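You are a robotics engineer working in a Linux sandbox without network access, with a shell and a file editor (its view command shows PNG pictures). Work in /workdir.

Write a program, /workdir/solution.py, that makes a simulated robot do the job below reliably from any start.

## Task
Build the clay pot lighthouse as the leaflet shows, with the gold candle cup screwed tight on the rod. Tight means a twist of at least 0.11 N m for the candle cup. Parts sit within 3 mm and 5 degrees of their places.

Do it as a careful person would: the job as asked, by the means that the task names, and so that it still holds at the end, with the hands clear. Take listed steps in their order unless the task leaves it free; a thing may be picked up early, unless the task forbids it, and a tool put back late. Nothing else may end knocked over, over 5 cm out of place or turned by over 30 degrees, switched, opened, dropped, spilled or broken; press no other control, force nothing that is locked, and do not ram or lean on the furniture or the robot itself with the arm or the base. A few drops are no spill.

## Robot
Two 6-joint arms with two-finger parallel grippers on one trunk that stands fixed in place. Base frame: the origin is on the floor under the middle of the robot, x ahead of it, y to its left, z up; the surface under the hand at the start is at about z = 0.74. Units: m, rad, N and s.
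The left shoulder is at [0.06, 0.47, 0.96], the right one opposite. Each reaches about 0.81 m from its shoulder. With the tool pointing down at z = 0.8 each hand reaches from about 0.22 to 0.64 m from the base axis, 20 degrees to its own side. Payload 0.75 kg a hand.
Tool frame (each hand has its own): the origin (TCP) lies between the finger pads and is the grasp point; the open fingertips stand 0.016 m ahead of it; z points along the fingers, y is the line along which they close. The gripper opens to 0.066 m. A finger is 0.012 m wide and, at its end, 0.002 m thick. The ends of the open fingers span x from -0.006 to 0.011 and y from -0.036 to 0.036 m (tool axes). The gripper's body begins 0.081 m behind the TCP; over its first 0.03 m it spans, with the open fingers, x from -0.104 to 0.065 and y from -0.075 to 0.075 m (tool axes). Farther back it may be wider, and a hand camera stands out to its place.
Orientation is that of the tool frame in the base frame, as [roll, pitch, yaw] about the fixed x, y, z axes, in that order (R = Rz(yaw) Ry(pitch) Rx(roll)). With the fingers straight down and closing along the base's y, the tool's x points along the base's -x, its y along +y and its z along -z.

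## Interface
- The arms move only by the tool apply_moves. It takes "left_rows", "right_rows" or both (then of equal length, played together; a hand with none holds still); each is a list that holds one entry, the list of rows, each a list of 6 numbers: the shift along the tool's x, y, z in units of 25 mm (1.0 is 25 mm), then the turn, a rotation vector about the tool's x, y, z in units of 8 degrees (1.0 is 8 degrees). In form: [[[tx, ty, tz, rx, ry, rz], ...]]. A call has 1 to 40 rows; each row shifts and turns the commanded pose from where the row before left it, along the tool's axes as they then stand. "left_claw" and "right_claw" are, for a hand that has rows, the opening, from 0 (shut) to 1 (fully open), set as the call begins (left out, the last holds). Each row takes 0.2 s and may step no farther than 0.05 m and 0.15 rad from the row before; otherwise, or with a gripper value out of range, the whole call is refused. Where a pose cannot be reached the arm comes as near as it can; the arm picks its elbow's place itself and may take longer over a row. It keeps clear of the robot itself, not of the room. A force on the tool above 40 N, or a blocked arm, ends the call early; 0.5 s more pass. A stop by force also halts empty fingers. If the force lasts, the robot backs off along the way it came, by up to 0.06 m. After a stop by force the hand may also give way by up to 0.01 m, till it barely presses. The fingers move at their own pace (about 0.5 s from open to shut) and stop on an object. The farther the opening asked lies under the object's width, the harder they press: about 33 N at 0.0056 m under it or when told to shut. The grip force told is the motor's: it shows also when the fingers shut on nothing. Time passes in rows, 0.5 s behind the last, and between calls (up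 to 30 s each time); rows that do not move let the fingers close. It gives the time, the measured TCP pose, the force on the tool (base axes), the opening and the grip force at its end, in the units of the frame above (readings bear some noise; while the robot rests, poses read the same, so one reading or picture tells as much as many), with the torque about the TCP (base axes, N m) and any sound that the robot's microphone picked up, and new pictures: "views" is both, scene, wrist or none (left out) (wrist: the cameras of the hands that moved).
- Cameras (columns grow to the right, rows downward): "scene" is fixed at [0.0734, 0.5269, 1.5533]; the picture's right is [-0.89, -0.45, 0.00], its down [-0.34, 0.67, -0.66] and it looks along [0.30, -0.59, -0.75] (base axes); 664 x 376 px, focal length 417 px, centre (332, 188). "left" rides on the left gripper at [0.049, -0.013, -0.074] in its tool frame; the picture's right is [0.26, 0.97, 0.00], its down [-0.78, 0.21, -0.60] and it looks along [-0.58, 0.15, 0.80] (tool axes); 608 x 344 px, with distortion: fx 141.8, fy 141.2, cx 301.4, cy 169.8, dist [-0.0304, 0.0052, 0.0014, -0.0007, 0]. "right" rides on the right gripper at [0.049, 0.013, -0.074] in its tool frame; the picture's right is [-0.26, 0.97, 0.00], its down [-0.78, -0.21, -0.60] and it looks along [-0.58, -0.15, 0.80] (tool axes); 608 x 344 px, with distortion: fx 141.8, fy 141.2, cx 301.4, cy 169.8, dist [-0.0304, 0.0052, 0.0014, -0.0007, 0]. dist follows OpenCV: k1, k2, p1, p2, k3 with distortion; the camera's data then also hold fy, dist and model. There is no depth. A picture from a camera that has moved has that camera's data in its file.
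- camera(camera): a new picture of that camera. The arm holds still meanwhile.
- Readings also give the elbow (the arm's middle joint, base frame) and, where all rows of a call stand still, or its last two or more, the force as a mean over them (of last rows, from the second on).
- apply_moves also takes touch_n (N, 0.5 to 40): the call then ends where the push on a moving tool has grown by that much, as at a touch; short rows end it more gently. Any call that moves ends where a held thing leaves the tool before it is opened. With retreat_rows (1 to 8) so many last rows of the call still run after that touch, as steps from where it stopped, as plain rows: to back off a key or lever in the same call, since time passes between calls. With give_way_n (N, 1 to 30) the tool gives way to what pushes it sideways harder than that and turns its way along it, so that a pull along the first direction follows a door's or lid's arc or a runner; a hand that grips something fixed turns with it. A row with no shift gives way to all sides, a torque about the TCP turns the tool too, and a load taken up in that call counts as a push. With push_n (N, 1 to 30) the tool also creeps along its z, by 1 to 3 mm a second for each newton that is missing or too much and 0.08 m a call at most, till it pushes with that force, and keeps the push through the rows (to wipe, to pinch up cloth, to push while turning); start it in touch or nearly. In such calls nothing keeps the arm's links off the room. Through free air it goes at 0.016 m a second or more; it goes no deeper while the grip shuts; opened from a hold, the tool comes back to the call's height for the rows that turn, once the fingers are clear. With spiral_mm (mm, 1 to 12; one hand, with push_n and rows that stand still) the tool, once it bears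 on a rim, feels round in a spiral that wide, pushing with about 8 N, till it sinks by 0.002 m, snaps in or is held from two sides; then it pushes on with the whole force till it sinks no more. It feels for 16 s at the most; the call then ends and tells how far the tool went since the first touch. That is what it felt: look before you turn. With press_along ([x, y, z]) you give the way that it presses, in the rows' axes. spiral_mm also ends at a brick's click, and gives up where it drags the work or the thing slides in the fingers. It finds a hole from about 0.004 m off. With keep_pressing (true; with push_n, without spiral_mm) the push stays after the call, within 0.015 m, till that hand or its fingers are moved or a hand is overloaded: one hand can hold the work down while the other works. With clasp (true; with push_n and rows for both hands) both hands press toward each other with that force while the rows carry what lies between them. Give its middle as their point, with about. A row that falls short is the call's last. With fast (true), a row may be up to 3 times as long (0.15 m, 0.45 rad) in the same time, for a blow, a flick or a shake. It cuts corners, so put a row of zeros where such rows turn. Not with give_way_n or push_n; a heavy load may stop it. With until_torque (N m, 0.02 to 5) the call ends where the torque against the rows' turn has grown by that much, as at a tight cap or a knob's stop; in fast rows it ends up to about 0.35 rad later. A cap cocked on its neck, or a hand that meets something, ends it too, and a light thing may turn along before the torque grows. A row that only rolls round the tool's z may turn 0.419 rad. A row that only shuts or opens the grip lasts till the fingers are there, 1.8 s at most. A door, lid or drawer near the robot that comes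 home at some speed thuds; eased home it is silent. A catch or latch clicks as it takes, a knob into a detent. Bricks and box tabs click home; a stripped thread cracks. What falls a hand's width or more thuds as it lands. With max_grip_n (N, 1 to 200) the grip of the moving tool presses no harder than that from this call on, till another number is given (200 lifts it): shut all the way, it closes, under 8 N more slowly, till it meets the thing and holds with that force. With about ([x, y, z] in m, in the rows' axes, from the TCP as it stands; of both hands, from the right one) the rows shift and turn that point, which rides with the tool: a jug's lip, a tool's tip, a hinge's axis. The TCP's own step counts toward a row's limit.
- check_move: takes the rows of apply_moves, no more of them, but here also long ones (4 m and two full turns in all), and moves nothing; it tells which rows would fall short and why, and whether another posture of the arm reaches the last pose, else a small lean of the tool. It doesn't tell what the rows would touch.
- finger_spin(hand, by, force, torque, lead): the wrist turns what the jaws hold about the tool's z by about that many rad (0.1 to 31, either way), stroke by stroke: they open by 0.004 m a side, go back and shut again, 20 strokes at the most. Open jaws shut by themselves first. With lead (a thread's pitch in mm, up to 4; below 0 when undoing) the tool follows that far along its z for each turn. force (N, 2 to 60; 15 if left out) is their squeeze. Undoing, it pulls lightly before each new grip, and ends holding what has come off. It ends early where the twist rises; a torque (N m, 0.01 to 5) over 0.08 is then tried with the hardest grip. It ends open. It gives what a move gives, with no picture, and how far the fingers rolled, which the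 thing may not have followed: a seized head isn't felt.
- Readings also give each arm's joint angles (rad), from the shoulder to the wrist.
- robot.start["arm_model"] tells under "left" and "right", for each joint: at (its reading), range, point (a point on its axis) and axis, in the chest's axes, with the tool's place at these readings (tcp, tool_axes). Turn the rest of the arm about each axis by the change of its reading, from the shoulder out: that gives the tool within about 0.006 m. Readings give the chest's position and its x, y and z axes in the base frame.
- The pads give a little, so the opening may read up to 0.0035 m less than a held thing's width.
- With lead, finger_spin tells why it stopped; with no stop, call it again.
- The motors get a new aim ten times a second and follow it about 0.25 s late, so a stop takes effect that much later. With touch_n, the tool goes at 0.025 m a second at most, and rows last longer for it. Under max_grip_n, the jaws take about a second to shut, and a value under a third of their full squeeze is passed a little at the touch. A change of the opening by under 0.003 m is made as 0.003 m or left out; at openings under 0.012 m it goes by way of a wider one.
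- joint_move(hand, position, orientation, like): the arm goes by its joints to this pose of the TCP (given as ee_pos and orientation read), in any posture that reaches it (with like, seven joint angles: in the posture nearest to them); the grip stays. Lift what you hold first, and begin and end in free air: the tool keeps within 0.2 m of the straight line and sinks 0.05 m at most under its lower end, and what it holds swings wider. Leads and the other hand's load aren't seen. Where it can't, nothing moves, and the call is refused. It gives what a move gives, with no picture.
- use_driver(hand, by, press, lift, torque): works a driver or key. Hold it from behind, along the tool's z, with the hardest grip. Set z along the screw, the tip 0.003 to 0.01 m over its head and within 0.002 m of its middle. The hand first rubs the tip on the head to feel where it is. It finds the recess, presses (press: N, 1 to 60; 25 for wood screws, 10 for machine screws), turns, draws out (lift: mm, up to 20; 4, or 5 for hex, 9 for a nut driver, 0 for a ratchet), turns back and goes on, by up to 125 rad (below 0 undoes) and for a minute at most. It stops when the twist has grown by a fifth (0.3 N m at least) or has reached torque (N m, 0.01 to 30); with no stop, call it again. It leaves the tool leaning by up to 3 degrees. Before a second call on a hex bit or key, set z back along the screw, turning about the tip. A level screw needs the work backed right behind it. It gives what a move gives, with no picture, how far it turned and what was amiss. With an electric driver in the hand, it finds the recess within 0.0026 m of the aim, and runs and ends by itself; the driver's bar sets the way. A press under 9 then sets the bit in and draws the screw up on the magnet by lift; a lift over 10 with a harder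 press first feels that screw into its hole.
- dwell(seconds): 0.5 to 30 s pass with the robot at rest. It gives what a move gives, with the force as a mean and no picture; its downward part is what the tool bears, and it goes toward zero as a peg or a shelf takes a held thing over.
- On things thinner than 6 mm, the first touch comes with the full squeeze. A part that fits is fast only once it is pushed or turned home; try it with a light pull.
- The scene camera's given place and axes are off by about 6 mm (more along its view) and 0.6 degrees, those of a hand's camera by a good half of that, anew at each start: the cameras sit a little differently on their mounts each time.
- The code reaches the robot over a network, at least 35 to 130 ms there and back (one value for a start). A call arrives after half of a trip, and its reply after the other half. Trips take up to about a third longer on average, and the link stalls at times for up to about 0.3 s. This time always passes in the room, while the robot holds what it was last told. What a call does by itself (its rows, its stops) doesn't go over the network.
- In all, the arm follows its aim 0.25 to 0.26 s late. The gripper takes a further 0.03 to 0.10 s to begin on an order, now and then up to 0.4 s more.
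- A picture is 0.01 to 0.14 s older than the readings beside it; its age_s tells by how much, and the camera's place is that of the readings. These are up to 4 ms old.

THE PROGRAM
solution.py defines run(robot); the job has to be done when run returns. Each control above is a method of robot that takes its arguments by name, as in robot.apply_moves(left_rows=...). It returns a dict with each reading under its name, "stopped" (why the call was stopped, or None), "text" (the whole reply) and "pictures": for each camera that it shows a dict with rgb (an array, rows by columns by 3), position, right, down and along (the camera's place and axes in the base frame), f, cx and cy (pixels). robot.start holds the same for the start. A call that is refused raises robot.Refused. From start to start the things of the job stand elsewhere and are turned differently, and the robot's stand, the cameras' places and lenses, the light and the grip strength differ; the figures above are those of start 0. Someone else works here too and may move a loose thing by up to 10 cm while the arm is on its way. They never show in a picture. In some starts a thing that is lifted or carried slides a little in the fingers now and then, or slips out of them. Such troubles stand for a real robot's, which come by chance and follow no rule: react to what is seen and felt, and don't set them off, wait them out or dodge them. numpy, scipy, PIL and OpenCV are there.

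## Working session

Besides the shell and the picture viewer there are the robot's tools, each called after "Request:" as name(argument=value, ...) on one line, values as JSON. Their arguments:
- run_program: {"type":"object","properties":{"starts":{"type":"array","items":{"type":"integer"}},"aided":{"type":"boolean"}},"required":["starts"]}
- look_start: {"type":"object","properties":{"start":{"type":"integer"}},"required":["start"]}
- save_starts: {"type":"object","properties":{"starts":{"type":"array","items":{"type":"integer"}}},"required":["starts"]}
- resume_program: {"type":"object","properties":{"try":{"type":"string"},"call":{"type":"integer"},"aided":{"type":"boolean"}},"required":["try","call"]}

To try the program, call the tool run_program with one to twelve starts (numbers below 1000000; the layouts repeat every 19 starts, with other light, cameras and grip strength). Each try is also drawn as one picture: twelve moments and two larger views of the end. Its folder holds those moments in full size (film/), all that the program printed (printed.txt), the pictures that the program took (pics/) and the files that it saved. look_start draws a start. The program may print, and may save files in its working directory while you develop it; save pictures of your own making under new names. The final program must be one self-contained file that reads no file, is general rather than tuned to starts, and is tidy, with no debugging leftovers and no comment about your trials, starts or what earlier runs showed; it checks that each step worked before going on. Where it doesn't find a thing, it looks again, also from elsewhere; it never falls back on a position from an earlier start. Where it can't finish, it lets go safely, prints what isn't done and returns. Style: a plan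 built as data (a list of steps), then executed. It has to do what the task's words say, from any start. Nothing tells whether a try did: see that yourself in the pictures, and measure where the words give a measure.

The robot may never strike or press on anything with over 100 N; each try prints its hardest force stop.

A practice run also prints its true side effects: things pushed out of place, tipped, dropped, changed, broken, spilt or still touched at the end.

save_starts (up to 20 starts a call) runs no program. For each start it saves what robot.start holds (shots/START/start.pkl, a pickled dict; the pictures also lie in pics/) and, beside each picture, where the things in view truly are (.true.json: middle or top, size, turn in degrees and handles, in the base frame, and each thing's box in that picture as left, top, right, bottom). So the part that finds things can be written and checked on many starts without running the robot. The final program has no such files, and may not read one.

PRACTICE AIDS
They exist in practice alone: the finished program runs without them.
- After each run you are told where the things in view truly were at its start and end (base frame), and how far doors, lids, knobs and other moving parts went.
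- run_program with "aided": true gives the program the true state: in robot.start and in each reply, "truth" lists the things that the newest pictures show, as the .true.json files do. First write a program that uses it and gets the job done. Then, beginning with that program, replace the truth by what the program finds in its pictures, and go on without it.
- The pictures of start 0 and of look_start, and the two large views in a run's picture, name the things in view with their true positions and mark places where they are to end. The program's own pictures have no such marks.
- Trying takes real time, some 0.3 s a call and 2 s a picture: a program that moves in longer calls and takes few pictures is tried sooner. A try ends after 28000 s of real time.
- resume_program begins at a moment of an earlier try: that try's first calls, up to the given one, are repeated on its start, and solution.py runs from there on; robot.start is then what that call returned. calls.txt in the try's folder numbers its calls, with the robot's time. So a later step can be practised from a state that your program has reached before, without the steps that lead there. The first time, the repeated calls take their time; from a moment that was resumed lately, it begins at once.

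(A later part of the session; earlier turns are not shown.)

```bash
cd /workdir && ls && wc -l src/*.py dev/*.py && cat src/a_geom.py src/b_parts.py src/c_arm.py
```

```text
__pycache__
dev
montage.py
pics
runs
shots
solution.py
src
start0
tmp
  107 src/a_geom.py
   97 src/b_parts.py
  109 src/c_arm.py
  222 src/d_view.py
  159 src/e_map.py
   99 src/f_move.py
  125 src/g_room.py
   66 dev/bundle.py
   69 dev/cal0.py
   70 dev/cal1.py
   13 dev/crop.py
   20 dev/crops.py
   16 dev/fing0.py
   70 dev/fing1.py
   20 dev/fric.py
   41 dev/kin1.py
   14 dev/kinfit.py
   23 dev/leaf.py
   42 dev/lib0.py
   80 dev/lib1.py
    2 dev/load.py
   26 dev/mkset.py
   25 dev/mock.py
   10 dev/prof0.py
   18 dev/quant.py
   29 dev/replay0.py
    9 dev/seed.py
   79 dev/vis0.py
   73 dev/x1.py
   34 dev/x1a.py
   31 dev/x1b.py
   43 dev/x1c.py
   29 dev/x_common.py
 1870 total
"""Builds the clay pot lighthouse with two arms and their hand cameras."""
import itertools
from dataclasses import dataclass, field

import cv2
import numpy as np
from scipy.sparse.csgraph import dijkstra
from scipy.spatial.distance import cdist
from scipy.spatial.transform import Rotation

MM = 1e-3
DEG = np.pi / 180
UP = np.array([0.0, 0.0, 1.0])


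# ---------------------------------------------------------------- geometry

def unit(v):
    return v / np.maximum(np.linalg.norm(v, axis=-1, keepdims=True), 1e-12)


def length(v):
    return float(np.linalg.norm(v))


def rot(w):
    return cv2.Rodrigues(np.asarray(w, float))[0]


def rotvec(R):
    return Rotation.from_matrix(R).as_rotvec()


def rot_y(a):
    c, s = np.cos(a), np.sin(a)
    return np.array([[c, 0, s], [0, 1, 0], [-s, 0, c]])


def rot_z(a):
    c, s = np.cos(a), np.sin(a)
    return np.array([[c, -s, 0], [s, c, 0], [0, 0, 1]])


def skew(v):
    return np.array([[0, -v[2], v[1]], [v[2], 0, -v[0]], [-v[1], v[0], 0]])


def angle(a, b):
    return float(np.arccos(np.clip(unit(a) @ unit(b), -1, 1)))


def swing(a, b):
    """The shortest rotation that turns direction a into direction b."""
    return rot(unit(np.cross(a, b)) * angle(a, b))


def across(axis):
    """Two unit vectors square to the axis and to each other."""
    u = unit(np.cross(axis, [0, 1.0, 0] if abs(axis[1]) < 0.9 else [1.0, 0, 0]))
    return u, np.cross(axis, u)


def heading(azimuth):
    return np.array([np.cos(azimuth), np.sin(azimuth), 0.0])


def tool_axes(azimuth, lean):
    """Tool pointing down, leaning ahead along the azimuth, its camera trailing."""
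    return rot_z(azimuth) @ rot_y(-lean) @ np.diag([-1.0, 1.0, -1.0])


@dataclass
class Pose:
    p: np.ndarray
    R: np.ndarray

    def __call__(self, points):
        return np.asarray(points) @ self.R.T + self.p

    def __matmul__(self, other):
        return Pose(self(other.p), self.R @ other.R)

    def inverse(self):
        return Pose(-self.R.T @ self.p, self.R.T)

    def shifted(self, d):
        return Pose(self.p + d, self.R)

    def nudged(self, twist):
        return Pose(self.p + twist[:3], rot(twist[3:6]) @ self.R)

    def to(self, other):
        """The twist that leads from this pose to the other."""
        return np.r_[other.p - self.p, rotvec(other.R @ self.R.T)]

    @property
    def axis(self):
        return self.R[:, 2]


def upright(p, axis=UP):
    return Pose(np.array(p, float), swing(UP, axis) if axis @ UP > -0.999 else rot_y(np.pi))


def carry_over(lever):
    """Turns a twist about one point into the same twist about a point that lever away."""
    return np.block([[np.eye(3), -skew(lever)], [np.zeros((3, 3)), np.eye(3)]])


# ---------------------------------------------------------------- the parts

class Shape:
    """A solid of revolution, given by its profile (radius, height) in mm."""

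    def __init__(self, profile, plain=(), posts=None):
        self.profile = np.array(profile, float) * MM
        self.radius, self.height = self.profile.max(0)
        self.posts = np.array(posts) * MM if posts else [(self.radius, 0, self.height)]
        self.hull = np.array([radius * heading(a) + z * UP for radius, *ends in self.posts for z in ends
                              for a in np.arange(12) * np.pi / 6])
        self.rings = [i for i, (r, _) in enumerate(profile)
                      if r > 0 and i not in plain and profile.index(profile[i]) == i]

    def hides(self, pose, points, eye, skin=0.4 * MM):
        """Which of the lines from the points to the eye run through the surface."""
        far = np.linalg.norm(eye - points, axis=1)[:, None]
        way, start = (eye - points) / far, points - pose.p
        z, dz = (start @ pose.axis)[:, None], (way @ pose.axis)[:, None]
        ss = (start * start).sum(1)[:, None] - z * z
        sw = (start * way).sum(1)[:, None] - z * dz
        ww = 1 - dz * dz
        (r0, z0), (r1, z1) = self.profile[:-1].T, self.profile[1:].T
        flat = abs(z1 - z0) < 1e-5
        t = (z0[flat] - z) / np.where(abs(dz) < 1e-9, 1e-9, dz)
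        rr = ss + 2 * t * sw + t * t * ww
        hit = ((t > skin) & (t < far) & ((rr - r0[flat] ** 2) * (rr - r1[flat] ** 2) < 0)).any(1)
        r0, z0, r1, z1 = r0[~flat], z0[~flat], r1[~flat], z1[~flat]
        slope = (r1 - r0) / (z1 - z0)
        r = r0 + slope * (z - z0)
        a, b, c = ww - (slope * dz) ** 2, sw - r * slope * dz, ss - r * r
        a = np.where(abs(a) < 1e-9, 1e-9, a)
        disc = b * b - a * c
        for sign in (-1, 1):
            t = (sign * np.sqrt(np.maximum(disc, 0)) - b) / a
            h = z + t * dz
            hit |= ((disc > 1e-9 * abs(a)) & (t > skin) & (t < far) & ((h - z0) * (h - z1) < 0)).any(1)
        return hit

    def outline(self, pose, eye, step):
        """Points and tangents of the rings and side lines that show from the eye,
        and for each the side on which it borders the background (0: on neither)."""
        axis, e = pose.axis, eye - pose.p
        ez = e @ axis
        off = max(length(e - ez * axis), 1e-6)
        u = unit(e - ez * axis) if off > 1e-5 else across(axis)[0]
        v = np.cross(axis, u)
        points, tangents = [], []
        for r, z in self.profile[self.rings]:
            n = int(np.clip(2 * np.pi * r / step, 8, 140))
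            a = (np.arange(n)[:, None] + 0.5) * 2 * np.pi / n
            points.append(pose.p + z * axis + r * (np.cos(a) * u + np.sin(a) * v))
            tangents.append(np.cos(a) * v - np.sin(a) * u)
        for (r0, z0), (r1, z1) in zip(self.profile[:-1], self.profile[1:]):
            if z1 - z0 < 1.5 * MM:
                continue
            slope = (r1 - r0) / (z1 - z0)
            c = (r0 + slope * (ez - z0)) / off
            if abs(c) < 0.98:
                n = int(np.clip((z1 - z0) * off / length(e) / step, 1, 50))
                t = (np.arange(n)[:, None] + 0.5) / n
                for sign in (1, -1):
                    out = c * u + sign * np.sqrt(1 - c * c) * v
                    points.append(pose.p + (z0 + t * (z1 - z0)) * axis + (r0 + t * (r1 - r0)) * out)
                    tangents.append(np.tile(unit(axis + slope * out), (n, 1)))
        points, tangents = np.vstack(points), np.vstack(tangents)
        shown = ~self.hides(pose, points, eye)
        points, tangents = points[shown], tangents[shown]
        ray = unit(points - eye)
        side = unit(np.cross(ray, tangents)) * 0.2 * step
        behind = points + 0.2 * ray
        covered = self.hides(pose, np.vstack([behind + side, behind - side]), eye).reshape(2, -1)
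        return points, tangents, covered[1].astype(int) - covered[0].astype(int)


def pot(foot, collar, shoulder, top, height):
    return Shape([(0, 0), (foot, 0), (collar, 11.3), (shoulder, 11.3), (top, height), (4, height),
                  (4, height - 3), (0, height - 3)], plain=(3, 6))


SHAPES = {
    "base": Shape([(0, 0), (59.3, 0), (57.4, 19), (2.95, 19), (2.95, 161.7), (0, 161.7)], plain=(3,),
                  posts=[(60, 0, 20), (6, 20, 162)]),
    "red": pot(32.4, 32.8, 31.4, 22.7, 56.1),
    "white": pot(28.8, 29.4, 26.7, 19.3, 48),
    "blue": pot(25.5, 25.9, 23.3, 16, 40.2),
    "saucer": Shape([(3.5, 0), (29.9, 0), (29.9, 11.7), (28, 11.7), (28, 3), (3.5, 3), (3.5, 0)], plain=(0, 3, 4)),
    "cup": Shape([(0, 0), (12, 0), (12, 13), (21.45, 13), (21.45, 23.3), (20.1, 23.3), (20.1, 15), (0, 15)],
                 plain=(2, 5, 6)),
    "candle": Shape([(0, 0), (19, 0), (19, 16.8), (2.1, 16.8), (4.1, 20.9), (3.9, 26.8), (0, 33.3)],
                    plain=(3, 4, 5), posts=[(19, 0, 17), (4, 17, 33)]),
    "tube": Shape([(23.4, 0), (25.45, 0), (25.45, 61.2), (23.4, 61.2), (23.4, 0)], plain=(0, 3)),
    "roof": Shape([(0, 0), (20, 0), (20, 9.8), (30.2, 9.8), (4.2, 26.2), (8.5, 28.2), (8.5, 38.2), (4.5, 42), (0, 42)],
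                  plain=(2, 4, 7), posts=[(30, 0, 14), (20, 14, 21), (9, 21, 42)]),
}


# ---------------------------------------------------------------- the arms

ELBOW_OFFSET, UPPER_ARM, FOREARM, HAND = 0.0596, 0.3, 0.3, 0.2
JOINT_LOW = np.array([-3.0, -1.7, 0.36, -1.6, 0.28, -2.95])
JOINT_HIGH = np.array([3.0, 1.18, 2.95, 1.6, 2.12, 2.95])
JOINT_PACE = np.array([1.5, 1.5, 1.2, 1, 1, 0.8])
FULL_OPENING = 0.066
# How far the arm may differ from its readings: joint zeros, place and tilt of the
# shoulder, place and tilt of the tool, sag of shoulder, elbow and wrist.
FLAW_SIGMA = np.array([0.02, 0.015, 0.02, 0.05, 0.035, 0.04, 0.004, 0.004, 0.003, 0.006, 0.006,
                       0.001, 0.001, 0.001, 0.004, 0.004, 0.01, 0.01, 0.01])
# Straight edges of a finger: (x, outward from the pad, z) of both ends, in the tool's frame.
FINGER_EDGES = np.array([[(-1.61, 0.14, 15), (-23.91, 6.19, -48)], [(-1.5, 0, 16.17), (7.5, 0, 16.6)],
                         [(8.76, 2.88, 15), (16.52, 18.05, -22)]]) * MM
FINGER_HULLS = [np.array(h) * MM for h in (
    [(-2, 0, 16.5), (8.5, 0, 16.5), (-2, 2.5, 16.5), (8.5, 2.5, 16.5),
     (-27, 6, -56), (26, 6, -56), (-27, 32, -56), (24, 32, -56)],
    [(-27, 6, -52), (-27, 34, -52), (24, 5, -38), (24, 28, -38), (34, 6, -52), (34, 32, -52),
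     (34, 6, -60), (34, 34, -60), (-27, 6, -81), (-27, 36, -81), (24, 6, -81), (24, 36, -81)])]


class Halt(Exception):
    """A step cannot go on as it is."""


def read_pose(reply, name):
    return Pose(np.array(reply[name + "_ee_pos"], float),
                Rotation.from_euler("xyz", reply[name + "_orientation"]).as_matrix())


def joint_line(start, end, step):
    n = int(np.max(abs(end - start) * JOINT_PACE) / step) + 1
    return [start + (end - start) * (k + 1) / n for k in range(n)]


class Arm:
    """Kinematics of one arm, as read and as calibrated, and what it was last told."""

    def __init__(self, name, start):
        self.name = name
        self.sign = 1 if name == "right" else -1
        self.shoulder = np.array(start["chest position"]) + start["arm_model"][name]["point"][1]
        self.flaws = np.zeros(len(FLAW_SIGMA))
        self.aim = read_pose(start, name)
        self.lag = {1: np.array([2, 11, 8, 5, 0, 7]) * MM, -1: np.array([-4, -24, -8, -7, -9, -2]) * MM}
        self.take(start)
        self.mount = self.aim.inverse() @ camera_pose(start["pictures"][name])

    def take(self, reply):
        self.q = self.inverse(read_pose(reply, self.name))
        self.width = reply[self.name + "_width"]
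        self.force = np.array(reply[self.name + "_contact_force"])

    def chain(self, q):
        """Elbow, wrist and tool as the motors tell them."""
        R = rot_z(self.sign * q[0]) @ rot_y(q[1])
        elbow = self.shoulder + R @ [ELBOW_OFFSET, 0, UPPER_ARM]
        R = R @ rot_y(q[2])
        wrist = elbow + FOREARM * R[:, 2]
        R = R @ rot_z(self.sign * q[3]) @ rot_y(q[4]) @ rot_z(self.sign * q[5])
        return elbow, wrist, Pose(wrist + HAND * R[:, 2], R)

    def forward(self, q):
        return self.chain(q)[2]

    def inverse(self, pose):
        """Joint angles for a pose as read; beyond reach, those of the stretched arm."""
        w = pose.p - HAND * pose.axis - self.shoulder
        upper, kink = np.hypot(ELBOW_OFFSET, UPPER_ARM), np.arctan2(ELBOW_OFFSET, UPPER_ARM)
        bend = np.arccos(np.clip((w @ w - upper ** 2 - FOREARM ** 2) / (2 * upper * FOREARM), -1, 1))
        pan = np.arctan2(w[1], w[0])
        lift = (np.arctan2(np.hypot(w[0], w[1]), w[2]) - kink
                - np.arctan2(FOREARM * np.sin(bend), upper + FOREARM * np.cos(bend)))
        M = (rot_z(pan) @ rot_y(lift + bend + kink)).T @ pose.R
        return np.array([self.sign * pan, lift, bend + kink, self.sign * np.arctan2(M[1, 2], M[0, 2]),
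                         np.arccos(np.clip(M[2, 2], -1, 1)), self.sign * np.arctan2(M[2, 1], -M[2, 0])])

    def true_pose(self, q=None, flaws=None):
        """Where the tool is at these readings, by the calibration."""
        q = self.q if q is None else q
        f = self.flaws if flaws is None else flaws
        fore = q[1] + q[2]
        sag = f[16:19] * np.sin([q[1], fore, fore + q[4]])
        tool = self.forward(q + f[:6] + [0, sag[0], sag[1], 0, sag[2], 0])
        tilt = rot([f[9], f[10], 0])
        stand = Pose(self.shoulder + f[6:9] - tilt @ self.shoulder, tilt)
        return stand @ tool @ Pose(f[11:14], rot([f[14], f[15], 0]))

    def flaw_jacobian(self, q=None):
        here = self.true_pose(q)
        return np.array([here.to(self.true_pose(q, self.flaws + d)) / 1e-5
                         for d in np.eye(len(self.flaws)) * 1e-5]).T

    def solve(self, pose):
        """The readings at which the tool truly has this pose, or None."""
        q = self.inverse(pose) - self.flaws[:6]
        for _ in range(4):
            q = q + self.inverse(pose) - self.inverse(self.true_pose(q))
        fits = np.all((q > JOINT_LOW) & (q < JOINT_HIGH))
        return q if fits and length(self.true_pose(q).p - pose.p) < 0.2 * MM else None

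    def bearing(self, p):
        return float(np.arctan2(p[1] - self.shoulder[1], p[0] - self.shoulder[0]))

    def finger_hulls(self, width=None):
        half = [0, (self.width if width is None else width) / 2, 0]
        return [(hull + half) * [1, side, 1] for side in (1, -1) for hull in FINGER_HULLS]
```

```bash
cd /workdir && cat src/d_view.py src/e_map.py
```

```text
# ---------------------------------------------------------------- pictures

USUAL_SWELL = np.array([-0.28, 0, 0])


def camera_pose(picture):
    u, _, v = np.linalg.svd(np.array([picture["right"], picture["down"], picture["along"]], float).T)
    return Pose(np.array(picture["position"], float), u @ v)


class View:
    """A picture with its lens, its camera's pose and a mask of what the hands cover."""

    def __init__(self, picture, pose=None):
        self.pose = camera_pose(picture) if pose is None else pose
        self.raw = np.asarray(picture["rgb"], np.float32)
        self.image = cv2.GaussianBlur(255 * (self.raw / 255) ** 1.7, (0, 0), 0.6)
        self.focal = np.array([picture["f"], picture.get("fy", picture["f"])], float)
        self.centre = np.array([picture["cx"], picture["cy"]], float)
        self.dist = np.array(picture.get("dist", np.zeros(5)), float)
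        self.mask = np.zeros(self.raw.shape[:2], np.uint8)

    def depth(self, points):
        return (points - self.pose.p) @ self.pose.axis

    def project(self, points):
        local = (points - self.pose.p) @ self.pose.R
        xy = local[..., :2] / np.maximum(local[..., 2:], 1e-4)
        xy /= np.maximum(np.linalg.norm(xy, axis=-1, keepdims=True) / 4, 1)
        x, y = xy[..., 0], xy[..., 1]
        k1, k2, p1, p2, k3 = self.dist
        rr = x * x + y * y
        gain = 1 + rr * (k1 + rr * (k2 + rr * k3))
        return np.stack([x * gain + 2 * p1 * x * y + p2 * (rr + 2 * x * x),
                         y * gain + 2 * p2 * x * y + p1 * (rr + 2 * y * y)], -1) * self.focal + self.centre

    def rays(self, pixels):
        lens = np.array([[self.focal[0], 0, self.centre[0]], [0, self.focal[1], self.centre[1]], [0, 0, 1]])
        xy = cv2.undistortPoints(np.asarray(pixels, float).reshape(-1, 1, 2), lens, self.dist)[:, 0]
        return unit(np.c_[xy, np.ones(len(xy))]) @ self.pose.R.T

    def pixel_size(self, point):
        """Metres that a pixel spans at a point."""
        return max(self.depth(point), 0.5 * length(point - self.pose.p)) / self.focal[0]

    def cover(self, corners, margin=2):
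        """Masks the convex body with these corners."""
        pairs = np.array(list(itertools.combinations(corners, 2)))
        points = (pairs[:, :1] + np.linspace(0, 1, 9)[:, None] * (pairs[:, 1:] - pairs[:, :1])).reshape(-1, 3)
        points = points[self.depth(points) > 4 * MM]
        if len(points) > 2:
            hull = cv2.convexHull(np.round(self.project(points)).astype(np.int32))
            cv2.fillConvexPoly(self.mask, hull, 1)
            cv2.polylines(self.mask, [hull], True, 1, 2 * margin + 1)

    def clear(self, pixels):
        rows, cols = self.mask.shape
        x, y = pixels[..., 0], pixels[..., 1]
        inside = (x > 2) & (x < cols - 3) & (y > 2) & (y < rows - 3)
        return inside & (self.mask[np.clip(y + 0.5, 0, rows - 1).astype(int),
                                   np.clip(x + 0.5, 0, cols - 1).astype(int)] == 0)

    def sample(self, pixels, image=None):
        grid = pixels.reshape(len(pixels), -1, 2).astype(np.float32)
        values = cv2.remap(self.image if image is None else image, grid, None, cv2.INTER_LINEAR,
                           borderMode=cv2.BORDER_REPLICATE)
        return values.reshape(*pixels.shape[:-1], -1)

    def edge_frames(self, points, tangents):
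        """Pixels and normals of edge points, and how far a shift of each moves it along its normal."""
        steps = np.concatenate([tangents[None], np.tile(np.eye(3)[:, None], (1, len(points), 1))]) * 1e-5
        pixels = self.project(points)
        moved = (self.project(points + steps) - pixels) / 1e-5
        normals = unit(moved[0])[:, ::-1] * [-1, 1]
        return pixels, normals, (moved[1:] * normals).sum(2).T

    def edges_near(self, pixels, normals, reach):
        """Offsets and contrasts of the edges that cross each normal within reach pixels."""
        s = np.arange(-reach - 1, reach + 1.01, 0.5)
        along = normals[:, ::-1] * [1, -1]
        grid = (pixels[:, None, None] + s[:, None, None] * normals[:, None, None]
                + np.array([-1.3, 0, 1.3])[:, None] * along[:, None, None])
        colour = self.sample(grid).mean(2)
        change = colour[:, 2:] - colour[:, :-2]
        g = np.linalg.norm(change - 0.5 * change.mean(2, keepdims=True), axis=2)
        before, mid, after = g[:, :-2], g[:, 1:-1], g[:, 2:]
        offsets = s[2:-2] + 0.25 * (before - after) / np.minimum(before - 2 * mid + after, -1e-6)
        peak = (mid >= before) & (mid > after)
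        return np.where(peak, offsets, 0), np.where(peak, mid, 0)


def align(rows, offsets, contrast, weight, info, pull, widths):
    """Fits linear rows to the edges found, under a Gaussian prior, narrowing the tolerance.
    Gives the step, and each row's matched offset and share."""
    x = np.zeros(rows.shape[1])
    strength = contrast ** 2 / (contrast ** 2 + 6.0 ** 2) * np.sqrt(contrast / (contrast.max(1, keepdims=True) + 1e-6))
    for width in widths:
        odds = strength * np.exp(-0.5 * ((offsets - (rows @ x)[:, None]) / width) ** 2)
        total = odds.sum(1) + 1e-9
        target = (odds * offsets).sum(1) / total
        share = total / (total + 0.12)
        w = weight * share / max(width, 0.5) ** 2
        x = np.linalg.solve(rows.T @ (rows * w[:, None]) + info, rows.T @ (w * target) + pull)
    return x, target, share


@dataclass
class Sighting:
    """What one picture tells about the pose of one thing."""
    pose: Pose
    info: np.ndarray
    pull: np.ndarray
    support: float
    count: int
    misfit: float


def visible_outline(view, shape, pose, blockers, spacing=2.0):
    middle = pose([0, 0, shape.height / 2])
    points, tangents, side = shape.outline(pose, view.pose.p, spacing * view.pixel_size(middle))
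    keep = view.clear(view.project(points)) & (view.depth(points) > 0.02)
    for other, other_pose in blockers:
        if keep.any():
            keep[keep] = ~other.hides(other_pose, points[keep], view.pose.p)
    return points[keep], tangents[keep], side[keep]


def fit_outline(view, shape, start, prior, cov, blockers, reaches=(5, 3, 2, 2)):
    """Lays a shape's outline on the picture's edges. The last three unknowns take up
    the blur's swelling and a common shift of the edges."""
    pose, extra = start, USUAL_SWELL
    info = np.zeros((9, 9))
    info[:6, :6], info[6:, 6:] = np.linalg.inv(cov), np.diag([0.15 ** -2, 0.1 ** -2, 0.1 ** -2])
    for reach in reaches:
        points, tangents, side = visible_outline(view, shape, pose, blockers)
        if np.count_nonzero(side) < 10:
            return None
        pixels, normals, gain = view.edge_frames(points, tangents)
        offsets, contrast = view.edges_near(pixels, normals, reach)
        rows = np.c_[gain, np.cross(points - pose.p, gain), side, normals]
        offsets = offsets - (rows[:, 6:] @ extra)[:, None]
        weight = np.where(side == 0, 0.4, 1.0)
        widths = np.geomspace(reach / 2, max(reach / 5, 0.5), 4)
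        x, target, share = align(rows, offsets, contrast, weight, info,
                                 info @ np.r_[pose.to(prior), USUAL_SWELL - extra], widths)
        pose, extra = pose.nudged(x), extra + x[6:]
    error = target - rows @ x
    w = weight * share / 0.5 ** 2
    H, g = rows.T @ (rows * w[:, None]), rows.T @ (w * error)
    H[6:, 6:] += info[6:, 6:]
    g[6:] += info[6:, 6:] @ (USUAL_SWELL - extra)
    drop = H[:6, 6:] @ np.linalg.inv(H[6:, 6:])
    rim = side != 0
    return Sighting(pose, H[:6, :6] - drop @ H[6:, :6], g[:6] - drop @ g[6:],
                    float(np.mean((share[rim] > 0.6) & (abs(error[rim]) < 0.8))), int(rim.sum()),
                    float(np.sqrt(np.average(error ** 2, weights=share + 1e-9))))


def best_shift(view, shape, pose, cov, blockers):
    """Slides the outline over the picture, as far as the pose is in doubt, to where it meets most edges."""
    points, tangents, side = visible_outline(view, shape, pose, blockers, 3.0)
    if np.count_nonzero(side) < 8:
        return pose
    middle = points.mean(0)
    axes = np.array(across(unit(middle - view.pose.p)))
    lateral = axes @ carry_over(middle - pose.p)[:3]
    spread = lateral @ cov @ lateral.T
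    size = view.pixel_size(middle)
    span = min(3 * np.sqrt(np.linalg.eigvalsh(spread)[1]), 24 * size)
    if span < 2.5 * size:
        return pose
    ticks = np.linspace(-span, span, 2 * int(span / size / 1.5) + 3)
    grid = np.stack(np.meshgrid(ticks, ticks), -1).reshape(-1, 2)
    _, normals, _ = view.edge_frames(points, tangents)
    pixels = view.project(points + (grid @ axes)[:, None])
    along = normals[:, ::-1] * [1, -1]
    cross, parallel = (np.linalg.norm(view.sample(pixels + 1.5 * d) - view.sample(pixels - 1.5 * d), axis=2)
                       for d in (normals, along))
    score = np.where(view.clear(pixels), (cross - parallel) / (cross + parallel + 20), 0.15)
    score = np.average(score, axis=1, weights=np.where(side == 0, 0.4, 1.0))
    doubt = ((grid @ np.linalg.inv(spread)) * grid).sum(1)
    return pose.shifted(grid[np.argmax(score - 0.008 * doubt)] @ axes)


def calibrate_mount(arm, pictures):
    """Finds the camera's true place on the hand from the edges of the open fingers."""
    share = [(i, (k + 0.5) / n) for i, n in enumerate((24, 4, 16)) for k in range(n)]
    one = np.array([FINGER_EDGES[i, 0] + t * (FINGER_EDGES[i, 1] - FINGER_EDGES[i, 0]) for i, t in share])
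    ways = unit(np.array([FINGER_EDGES[i, 1] - FINGER_EDGES[i, 0] for i, _ in share]))
    mirror = np.array([1, -1, 1])
    one = one + [0, arm.width / 2, 0]
    points, tangents = np.vstack([one, one * mirror]), np.vstack([ways, ways * mirror])
    core = np.array([3 * MM, arm.width / 2 + 4 * MM, -10 * MM])
    cores = np.repeat([core, core * mirror], len(one), 0)
    weight = np.tile([3.0 if i == 1 else 1.0 for i, _ in share], 2)
    given = arm.mount
    views = [View(picture, given) for picture in pictures]
    for view in views:
        view.image = cv2.GaussianBlur(view.raw, (0, 0), 0.6)
    pixels, normals, _ = views[0].edge_frames(points, tangents)
    normals = normals * np.sign(((pixels - views[0].project(cores)) * normals).sum(1))[:, None]
    shifts = np.stack(np.meshgrid(*[np.arange(-12, 12.1, 1.2) * MM] * 3), -1).reshape(-1, 3)
    pixels = views[0].project(points - shifts[:, None])
    score = 0
    for view in views:
        light = np.log(cv2.GaussianBlur(view.image.max(2), (0, 0), 1.0) + 20)
        step = view.sample(pixels + 1.5 * normals, light) - view.sample(pixels - 1.5 * normals, light)
        score = score + np.minimum(step[..., 0], 0.6) @ weight
    mount = given.shifted(shifts[np.argmax(score)])
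    info = np.diag(np.repeat([0.004, 0.004], 3) ** -2.0)
    for reach in (4, 3, 2, 2):
        found = []
        for view in views:
            view.pose = mount
            pixels, normals, gain = view.edge_frames(points, tangents)
            found.append((-np.c_[gain, np.cross(points - mount.p, gain)], *view.edges_near(pixels, normals, reach)))
        rows, offsets, contrast = (np.vstack(column) for column in zip(*found))
        x, _, _ = align(rows, offsets, contrast, 2.0, info, info @ mount.to(given), np.geomspace(reach / 2, 0.5, 4))
        mount = mount.nudged(x)
    arm.mount = mount


# ---------------------------------------------------------------- what is where

TABLE_TOP, BOARD_TOP = 0.740, 0.749
VIEW_SIGMA = np.array([0.4 * MM] * 3 + [0.1 * DEG] * 3)


def spread(shift, turn):
    return np.diag(np.r_[np.broadcast_to(shift, 3), np.broadcast_to(turn, 3)] ** 2.0)


@dataclass(eq=False)
class Thing:
    name: str
    slot: slice
    pose: Pose = None
    holder: Arm = None
    built: bool = False
    missed: int = 0

    @property
    def shape(self):
        return SHAPES[self.name]

    def where(self):
        return self.holder.true_pose() @ self.pose if self.holder else self.pose

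    def middle(self):
        return self.where()([0, 0, self.shape.height / 2])


class World:
    """A Kalman filter over the flaws of both arms and the poses of all parts.
    A held part's pose is kept in the frame of the hand that holds it."""

    def __init__(self, arms):
        self.arms = arms
        self.board, self.clutter = None, []
        n = len(FLAW_SIGMA)
        self.slots = {arm.name: slice(i * n, (i + 1) * n) for i, arm in enumerate(arms)}
        self.things = {name: Thing(name, slice(2 * n + 6 * i, 2 * n + 6 * i + 6)) for i, name in enumerate(SHAPES)}
        self.size = 2 * n + 6 * len(SHAPES) + 6
        self.eye = slice(self.size - 6, self.size)
        self.cov = np.diag(np.r_[FLAW_SIGMA, FLAW_SIGMA, np.ones(self.size - 2 * n)] ** 2)
        for arm in arms:
            rows = np.zeros((3, self.size))
            typical = Pose(arm.shoulder + [0.33, 0.3 * arm.sign, -0.12], tool_axes(0, 0))
            rows[:, self.slots[arm.name]] = arm.flaw_jacobian(arm.inverse(typical))[:3]
            self.update(rows, np.eye(3) / (7 * MM) ** 2, np.zeros(3))

    def known(self):
        return [thing for thing in self.things.values() if thing.pose is not None]

    def reset(self, slot, cov):
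        self.cov[slot, :] = self.cov[:, slot] = 0
        self.cov[slot, slot] = cov

    def put(self, thing, pose, cov, holder=None):
        thing.pose = holder.true_pose().inverse() @ pose if holder else pose
        thing.holder, thing.missed = holder, 0
        self.reset(thing.slot, cov)

    def loosen(self, things, shift, turn=0.0):
        """Allows for the things having moved together, turning about the first."""
        rows = np.zeros((self.size, 6))
        for thing in things:
            rows[thing.slot] = carry_over(thing.pose.p - things[0].pose.p)
        self.cov += rows @ spread(shift, turn) @ rows.T

    def update(self, rows, info, pull, view=None):
        cross = self.cov @ rows.T
        blend = np.linalg.inv(np.eye(len(info)) + info @ rows @ cross)
        x = cross @ blend @ pull
        self.cov -= cross @ blend @ info @ cross.T
        self.cov = (self.cov + self.cov.T) / 2
        before = view.arm.true_pose() @ view.arm.mount if view and view.arm else None
        for arm in self.arms:
            arm.flaws = arm.flaws + x[self.slots[arm.name]]
        for thing in self.known():
            thing.pose = thing.pose.nudged(x[thing.slot])
        if view:
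            view.pose = view.pose.nudged(x[self.eye])
            if before:
                view.pose = view.pose.nudged(before.to(view.arm.true_pose() @ view.arm.mount))

    def rest(self, thing, height, sigma=0.3 * MM):
        """Tells the filter that a thing stands level at that height."""
        rows = np.zeros((3, self.size))
        rows[:, thing.slot] = np.eye(6)[2:5]
        info = np.diag([sigma ** -2, (0.1 * DEG) ** -2, (0.1 * DEG) ** -2])
        error = np.r_[height - thing.pose.p[2], rotvec(swing(thing.pose.axis, UP))[:2]]
        self.update(rows, info, info @ error)

    def open_view(self, picture, arm=None):
        view = View(picture, arm.true_pose() @ arm.mount if arm else None)
        view.arm = arm
        view.flaw_rows = {a.name: a.flaw_jacobian() for a in self.arms}
        self.reset(self.eye, np.diag(VIEW_SIGMA ** 2) if arm else spread(6 * MM, 0.6 * DEG))
        for hand in self.arms:
            tool = hand.true_pose()
            for hull in hand.finger_hulls():
                view.cover(tool(hull), 2 if hand is arm else 3)
        return view

    def relative_rows(self, view, thing):
        """How the state moves a thing against the view's camera."""
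        rows = np.zeros((6, self.size))
        at = thing.where().p
        rows[:, thing.slot] = np.kron(np.eye(2), thing.holder.true_pose().R) if thing.holder else np.eye(6)
        if thing.holder is view.arm and view.arm:
            return rows
        rows[:, self.eye] = -carry_over(at - view.pose.p)
        for arm, sign in ((thing.holder, 1), (view.arm, -1)):
            if arm:
                rows[:, self.slots[arm.name]] = sign * carry_over(at - arm.true_pose().p) @ view.flaw_rows[arm.name]
        return rows

    def seen_pose(self, view, thing):
        if thing.holder is view.arm and view.arm:
            return view.pose @ view.arm.mount.inverse() @ thing.pose
        return thing.where()

    def blockers(self, view, thing):
        way = unit(thing.middle() - view.pose.p)
        near = []
        for other in self.known():
            if other is not thing and other.name != "tube":
                room = sum(np.hypot(t.shape.radius, t.shape.height / 2) for t in (thing, other))
                if length(np.cross(other.middle() - view.pose.p, way)) < room:
                    near.append((other.shape, self.seen_pose(view, other)))
        return near

    def sight(self, view, thing):
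        """Looks for a thing where it is expected. Gives the sighting, if enough of it shows."""
        pose = self.seen_pose(view, thing)
        if angle(thing.middle() - view.pose.p, view.pose.axis) > 68 * DEG:
            return None
        rows = self.relative_rows(view, thing)
        cov = rows @ self.cov @ rows.T + spread(0.4 * MM, 0.3 * DEG)
        blockers = self.blockers(view, thing)
        start = best_shift(view, thing.shape, pose, cov, blockers)
        return fit_outline(view, thing.shape, start, pose, 2 * cov, blockers)

    def accept(self, view, thing, sighting):
        """Takes a sighting into the filter, unless it is poor or at odds with the rest."""
        if sighting is None or sighting.support < 0.55:
            return False
        rows = self.relative_rows(view, thing)
        expected = self.seen_pose(view, thing)
        found = Pose(sighting.pose.p, swing(expected.axis, sighting.pose.axis) @ expected.R)
        pull = sighting.pull + sighting.info @ expected.to(found)
        cov = rows @ self.cov @ rows.T
        step = np.linalg.solve(np.linalg.inv(cov) + sighting.info, pull)
        sighting.surprise = float(step @ np.linalg.solve(cov, step))
        if sighting.surprise > 30:
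            return False
        self.update(rows, sighting.info, pull, view)
        return True
```

```bash
cd /workdir && cat src/f_move.py src/g_room.py
```

```text
# ---------------------------------------------------------------- moving

class Driver:
    """Sends the arms along paths, making up for the friction in their joints."""

    def __init__(self, robot):
        self.robot = robot
        self.arms = [Arm(name, robot.start) for name in ("left", "right")]
        self.sounds = []

    def take(self, reply):
        for arm in self.arms:
            arm.take(reply)
        return reply

    def play(self, arm, commands, claw=None, **options):
        """Plays joint commands as rows. Tells whether the call ran to its end."""
        poses = [arm.forward(q) for q in commands]
        if claw is not None:
            options[arm.name + "_claw"] = float(np.clip(claw / FULL_OPENING, 0, 1))
        rows, at = [], arm.aim
        for pose in poses:
            step = at.inverse() @ pose
            n = int(max(length(step.p) / 0.048, length(rotvec(step.R)) / 0.145)) + 1
            for k in range(n):
                nxt = at.nudged(at.to(pose) / (n - k))
                step = at.inverse() @ nxt
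                rows.append(([float(v) for v in (*(step.p / 0.025), *(rotvec(step.R) / (8 * DEG)))], nxt))
                at = nxt
        for first in range(0, len(rows), 40):
            part = rows[first:first + 40]
            reply = self.take(self.robot.apply_moves(**{arm.name + "_rows": [[row for row, _ in part]]}, **options))
            arm.aim = part[-1][1]
            if reply["stopped"] or any("out of reach" in key for key in reply):
                arm.aim = read_pose(reply, arm.name)
                print("stopped:", reply["stopped"] or [v for k, v in reply.items() if "out of reach" in k])
                return False
        return True

    def follow(self, arm, path, learn=True, **options):
        """Leads the joints through a list of readings, each command ahead by the joint's lag."""
        commands, before = [], arm.q
        lead = arm.inverse(arm.aim) - arm.q
        way = np.zeros(6)
        for i, q in enumerate(path):
            move = q - before
            going = abs(move) > 0.4e-3
            way = np.where(going, np.sign(move), way)
            fresh = np.where(going, np.where(move > 0, arm.lag[1], arm.lag[-1]), lead)
            if i == 0 and len(path) > 1:
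                commands.append(before + fresh)
            before, lead = np.where(going, q, before), fresh
            commands.append(q + lead)
        done = self.play(arm, commands, **options)
        if done and learn:
            for sign in (1, -1):
                lag = np.clip(commands[-1] - arm.q, -0.045, 0.045)
                arm.lag[sign] = np.where(way == sign, 0.4 * arm.lag[sign] + 0.6 * lag, arm.lag[sign])
        return done

    def line(self, arm, goal, step):
        """Readings along the straight way to a pose."""
        start = arm.true_pose()
        twist = start.to(goal)
        n = int(max(length(twist[:3]) / step, length(twist[3:]) / (5 * step))) + 1
        path = [arm.solve(start.nudged(twist * (k + 1) / n)) for k in range(n)]
        if any(q is None for q in path):
            raise Halt("a pose is out of reach")
        return path

    def settle(self, arm, goal, tolerance=0.5 * MM, tries=6):
        """Corrects until the fingertips are at the goal."""
        target = arm.solve(goal)
        for _ in range(tries):
            error = arm.true_pose().to(goal)
            if target is None or length(error[:3] * [1, 1, 0.5]) < tolerance and length(error[3:]) < 0.8 * DEG:
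                break
            self.follow(arm, [np.where(abs(target - arm.q) > [0.4e-3, 0.5e-3, 0.6e-3, 2e-3, 1.2e-3, 4e-3], target, arm.q)])

    def glide(self, arm, goal, step=0.02, tolerance=None, **options):
        done = self.follow(arm, self.line(arm, goal, step), **options)
        if done and tolerance:
            self.settle(arm, goal, tolerance)
        return done

    def sweep(self, arm, corners, speed=0.12, **options):
        """Goes through a list of readings on straight ways in joint space."""
        path = [q for a, b in zip(corners, corners[1:]) for q in joint_line(a, b, speed)]
        return self.follow(arm, path, **options)

    def claw(self, arm, width, **options):
        self.play(arm, [arm.inverse(arm.aim)] * 3, claw=width, **options)

    def pictures(self, arms):
        """New pictures of these hands' cameras, taken at rest."""
        still = {arm.name + "_rows": [[[0.0] * 6]] for arm in arms}
        return self.take(self.robot.apply_moves(views="wrist", **still))["pictures"]


# ---------------------------------------------------------------- keeping clear

BOARD_HALF = np.array([0.28, 0.26])
# Balls (x, y, z, radius) that fill a finger, y counted from its pad, and the hand.
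FINGER_BALLS = np.array([(-1, 1, 15, 1.5), (7.5, 1, 15, 1.5), (-4, 3, 2, 3), (8, 5, 2, 5), (-9, 6, -14, 5),
                         (10, 9, -14, 8), (-14, 11, -32, 9), (10, 14, -32, 14), (-13, 18, -56, 16),
                         (16, 18, -56, 18)]) * MM
HAND_BALLS = np.array([(x, y, -98, 19) for x in (-14, 14) for y in (-58, -29, 0, 29, 58)]
                      + [(49, 0, -76, 24), (45, 0, -104, 24), (-50, 0, -106, 26), (-80, 0, -106, 28),
                         (0, 0, -128, 38), (0, 0, -164, 36), (0, 0, -200, 42)]) * MM


class Post:
    """An obstacle in the shape of a cylinder."""

    def __init__(self, pose, radius, height):
        self.pose, self.radius, self.height = pose, radius, height

    def distance(self, points):
        local = (points - self.pose.p) @ self.pose.R
        out = np.hypot(local[..., 0], local[..., 1]) - self.radius
        up = abs(local[..., 2] - self.height / 2) - self.height / 2
        return np.hypot(np.maximum(out, 0), np.maximum(up, 0)) + np.minimum(np.maximum(out, up), 0)


class Block:
    """An obstacle bounded by planes, each a point and an outward normal in the block's frame."""

    def __init__(self, pose, faces):
        points, normals = np.array(faces, float).transpose(1, 0, 2)
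        self.normals = unit(normals) @ pose.R.T
        self.offsets = (pose(points) * self.normals).sum(1)

    def distance(self, points):
        return (points @ self.normals.T - self.offsets).max(-1)


def posts_of(thing):
    pose, shape = thing.where(), thing.shape
    return [Post(pose @ upright([0, 0, low]), radius, high - low) for radius, low, high in shape.posts]


class Room:
    """The obstacles that one arm has to keep clear of, as they stand now."""

    def __init__(self, world, arm, skip=(), other_arm=True, load=None):
        self.arm = arm
        board, origin = world.board, upright([0, 0, 0])
        (a, b), sides = BOARD_HALF, [((0, 0.21, 0), (0, 1, 0)), ((0, -0.21, 0), (0, -1, 0))]
        self.floor = [Block(origin, [((0, 0, TABLE_TOP), UP)]),
                      Block(board, [((0, 0, 0), UP), ((a, b, 0), (0, 1, 0)), ((-a, -b, 0), (-1, 0, 0)),
                                    ((-a, -b, 0), (0, -1, 0))])]
        self.solids = [Block(origin, [((0.2, 0, 0.835), UP), ((0.2, 0, 0.835), (1, 0, 0))]),
                       Block(board, [((0.075, 0, 0), (-0.265, 0, 0.193)), ((0, 0, 0.27), UP)] + sides),
                       *world.clutter]
        for thing in world.known():
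            if not thing.holder and thing not in skip:
                self.solids += posts_of(thing)
        self.load = load or [(t.shape, t.pose) for t in world.known() if t.holder is arm]
        self.rival = None
        for other in world.arms:
            if other is not arm and other_arm:
                self.rival = balls_of(other, other.q, other.width,
                                      [(t.shape, t.pose) for t in world.known() if t.holder is other])

    def gap(self, q, width=None, floor=True):
        """The least distance between the arm, with its load, and anything else."""
        centres, radii = balls_of(self.arm, q, self.arm.width if width is None else width, self.load)
        gap = min((solid.distance(centres) - radii).min() for solid in self.solids + self.floor * floor)
        if self.rival:
            gap = min(gap, (cdist(centres, self.rival[0]) - radii[:, None] - self.rival[1]).min() - 5 * MM)
        return gap

    def route(self, goal, margin=0.025):
        """Readings by which the arm gets to the goal through free air, or None."""
        arm = self.arm
        nodes = [arm.q, goal]
        for end in (arm.q, goal):
            pose = arm.true_pose(end)
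            back = -heading(arm.bearing(pose.p))
            nodes += [arm.solve(pose.shifted(rise * UP + draw * back))
                      for rise, draw in ((0.04, 0), (0.09, 0.02), (0.15, 0.05), (0.02, 0.06), (0.08, 0.1))]
        for pan in np.linspace(arm.sign * arm.q[0], arm.sign * goal[0], 3):
            nodes += [arm.solve(Pose(arm.shoulder * [1, 1, 0] + far * heading(pan) + z * UP, tool_axes(pan, 15 * DEG)))
                      for far in (0.28, 0.38, 0.48) for z in (0.93, 1.02, 1.12)]
        nodes = [q for q in nodes if q is not None]
        slack = [self.gap(q) for q in nodes[:2]]
        nodes = np.array(nodes[:2] + [q for q in nodes[2:] if self.gap(q) > min(margin, min(slack) + 5 * MM)])
        ends = [arm.true_pose(q).p for q in nodes[:2]]

        def free(a, b):
            for q in joint_line(nodes[a], nodes[b], 0.05):
                p = arm.true_pose(q).p
                if self.gap(q) < min(margin, *(g + 0.15 * length(p - e) - 2 * MM for g, e in zip(slack, ends))):
                    return False
            return True

        cost, checked = cdist(nodes * JOINT_PACE, nodes * JOINT_PACE) + 0.1, set()
        while True:
            total, before = dijkstra(cost, indices=1, return_predecessors=True)
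            if not np.isfinite(total[0]):
                return None
            way = [0]
            while way[-1] != 1:
                way.append(before[way[-1]])
            for a, b in zip(way, way[1:]):
                if (a, b) not in checked and not free(a, b):
                    cost[a, b] = cost[b, a] = 0
                    break
                checked.add((a, b))
            else:
                return nodes[way]


def balls_of(arm, q, width, load=()):
    """Centres and radii of balls that fill the arm and what it holds."""
    tool = arm.true_pose(q)
    elbow, wrist, _ = arm.chain(q)
    finger = FINGER_BALLS + [0, width / 2, 0, 0]
    balls = np.vstack([finger, finger * [1, -1, 1, 1], HAND_BALLS]
                      + [np.c_[pose(shape.hull), np.zeros(len(shape.hull))] for shape, pose in load])
    links = elbow + np.linspace(0, 0.85, 6)[:, None] * (wrist - elbow)
    return np.vstack([tool(balls[:, :3]), links]), np.r_[balls[:, 3], np.full(len(links), 0.045)]
```

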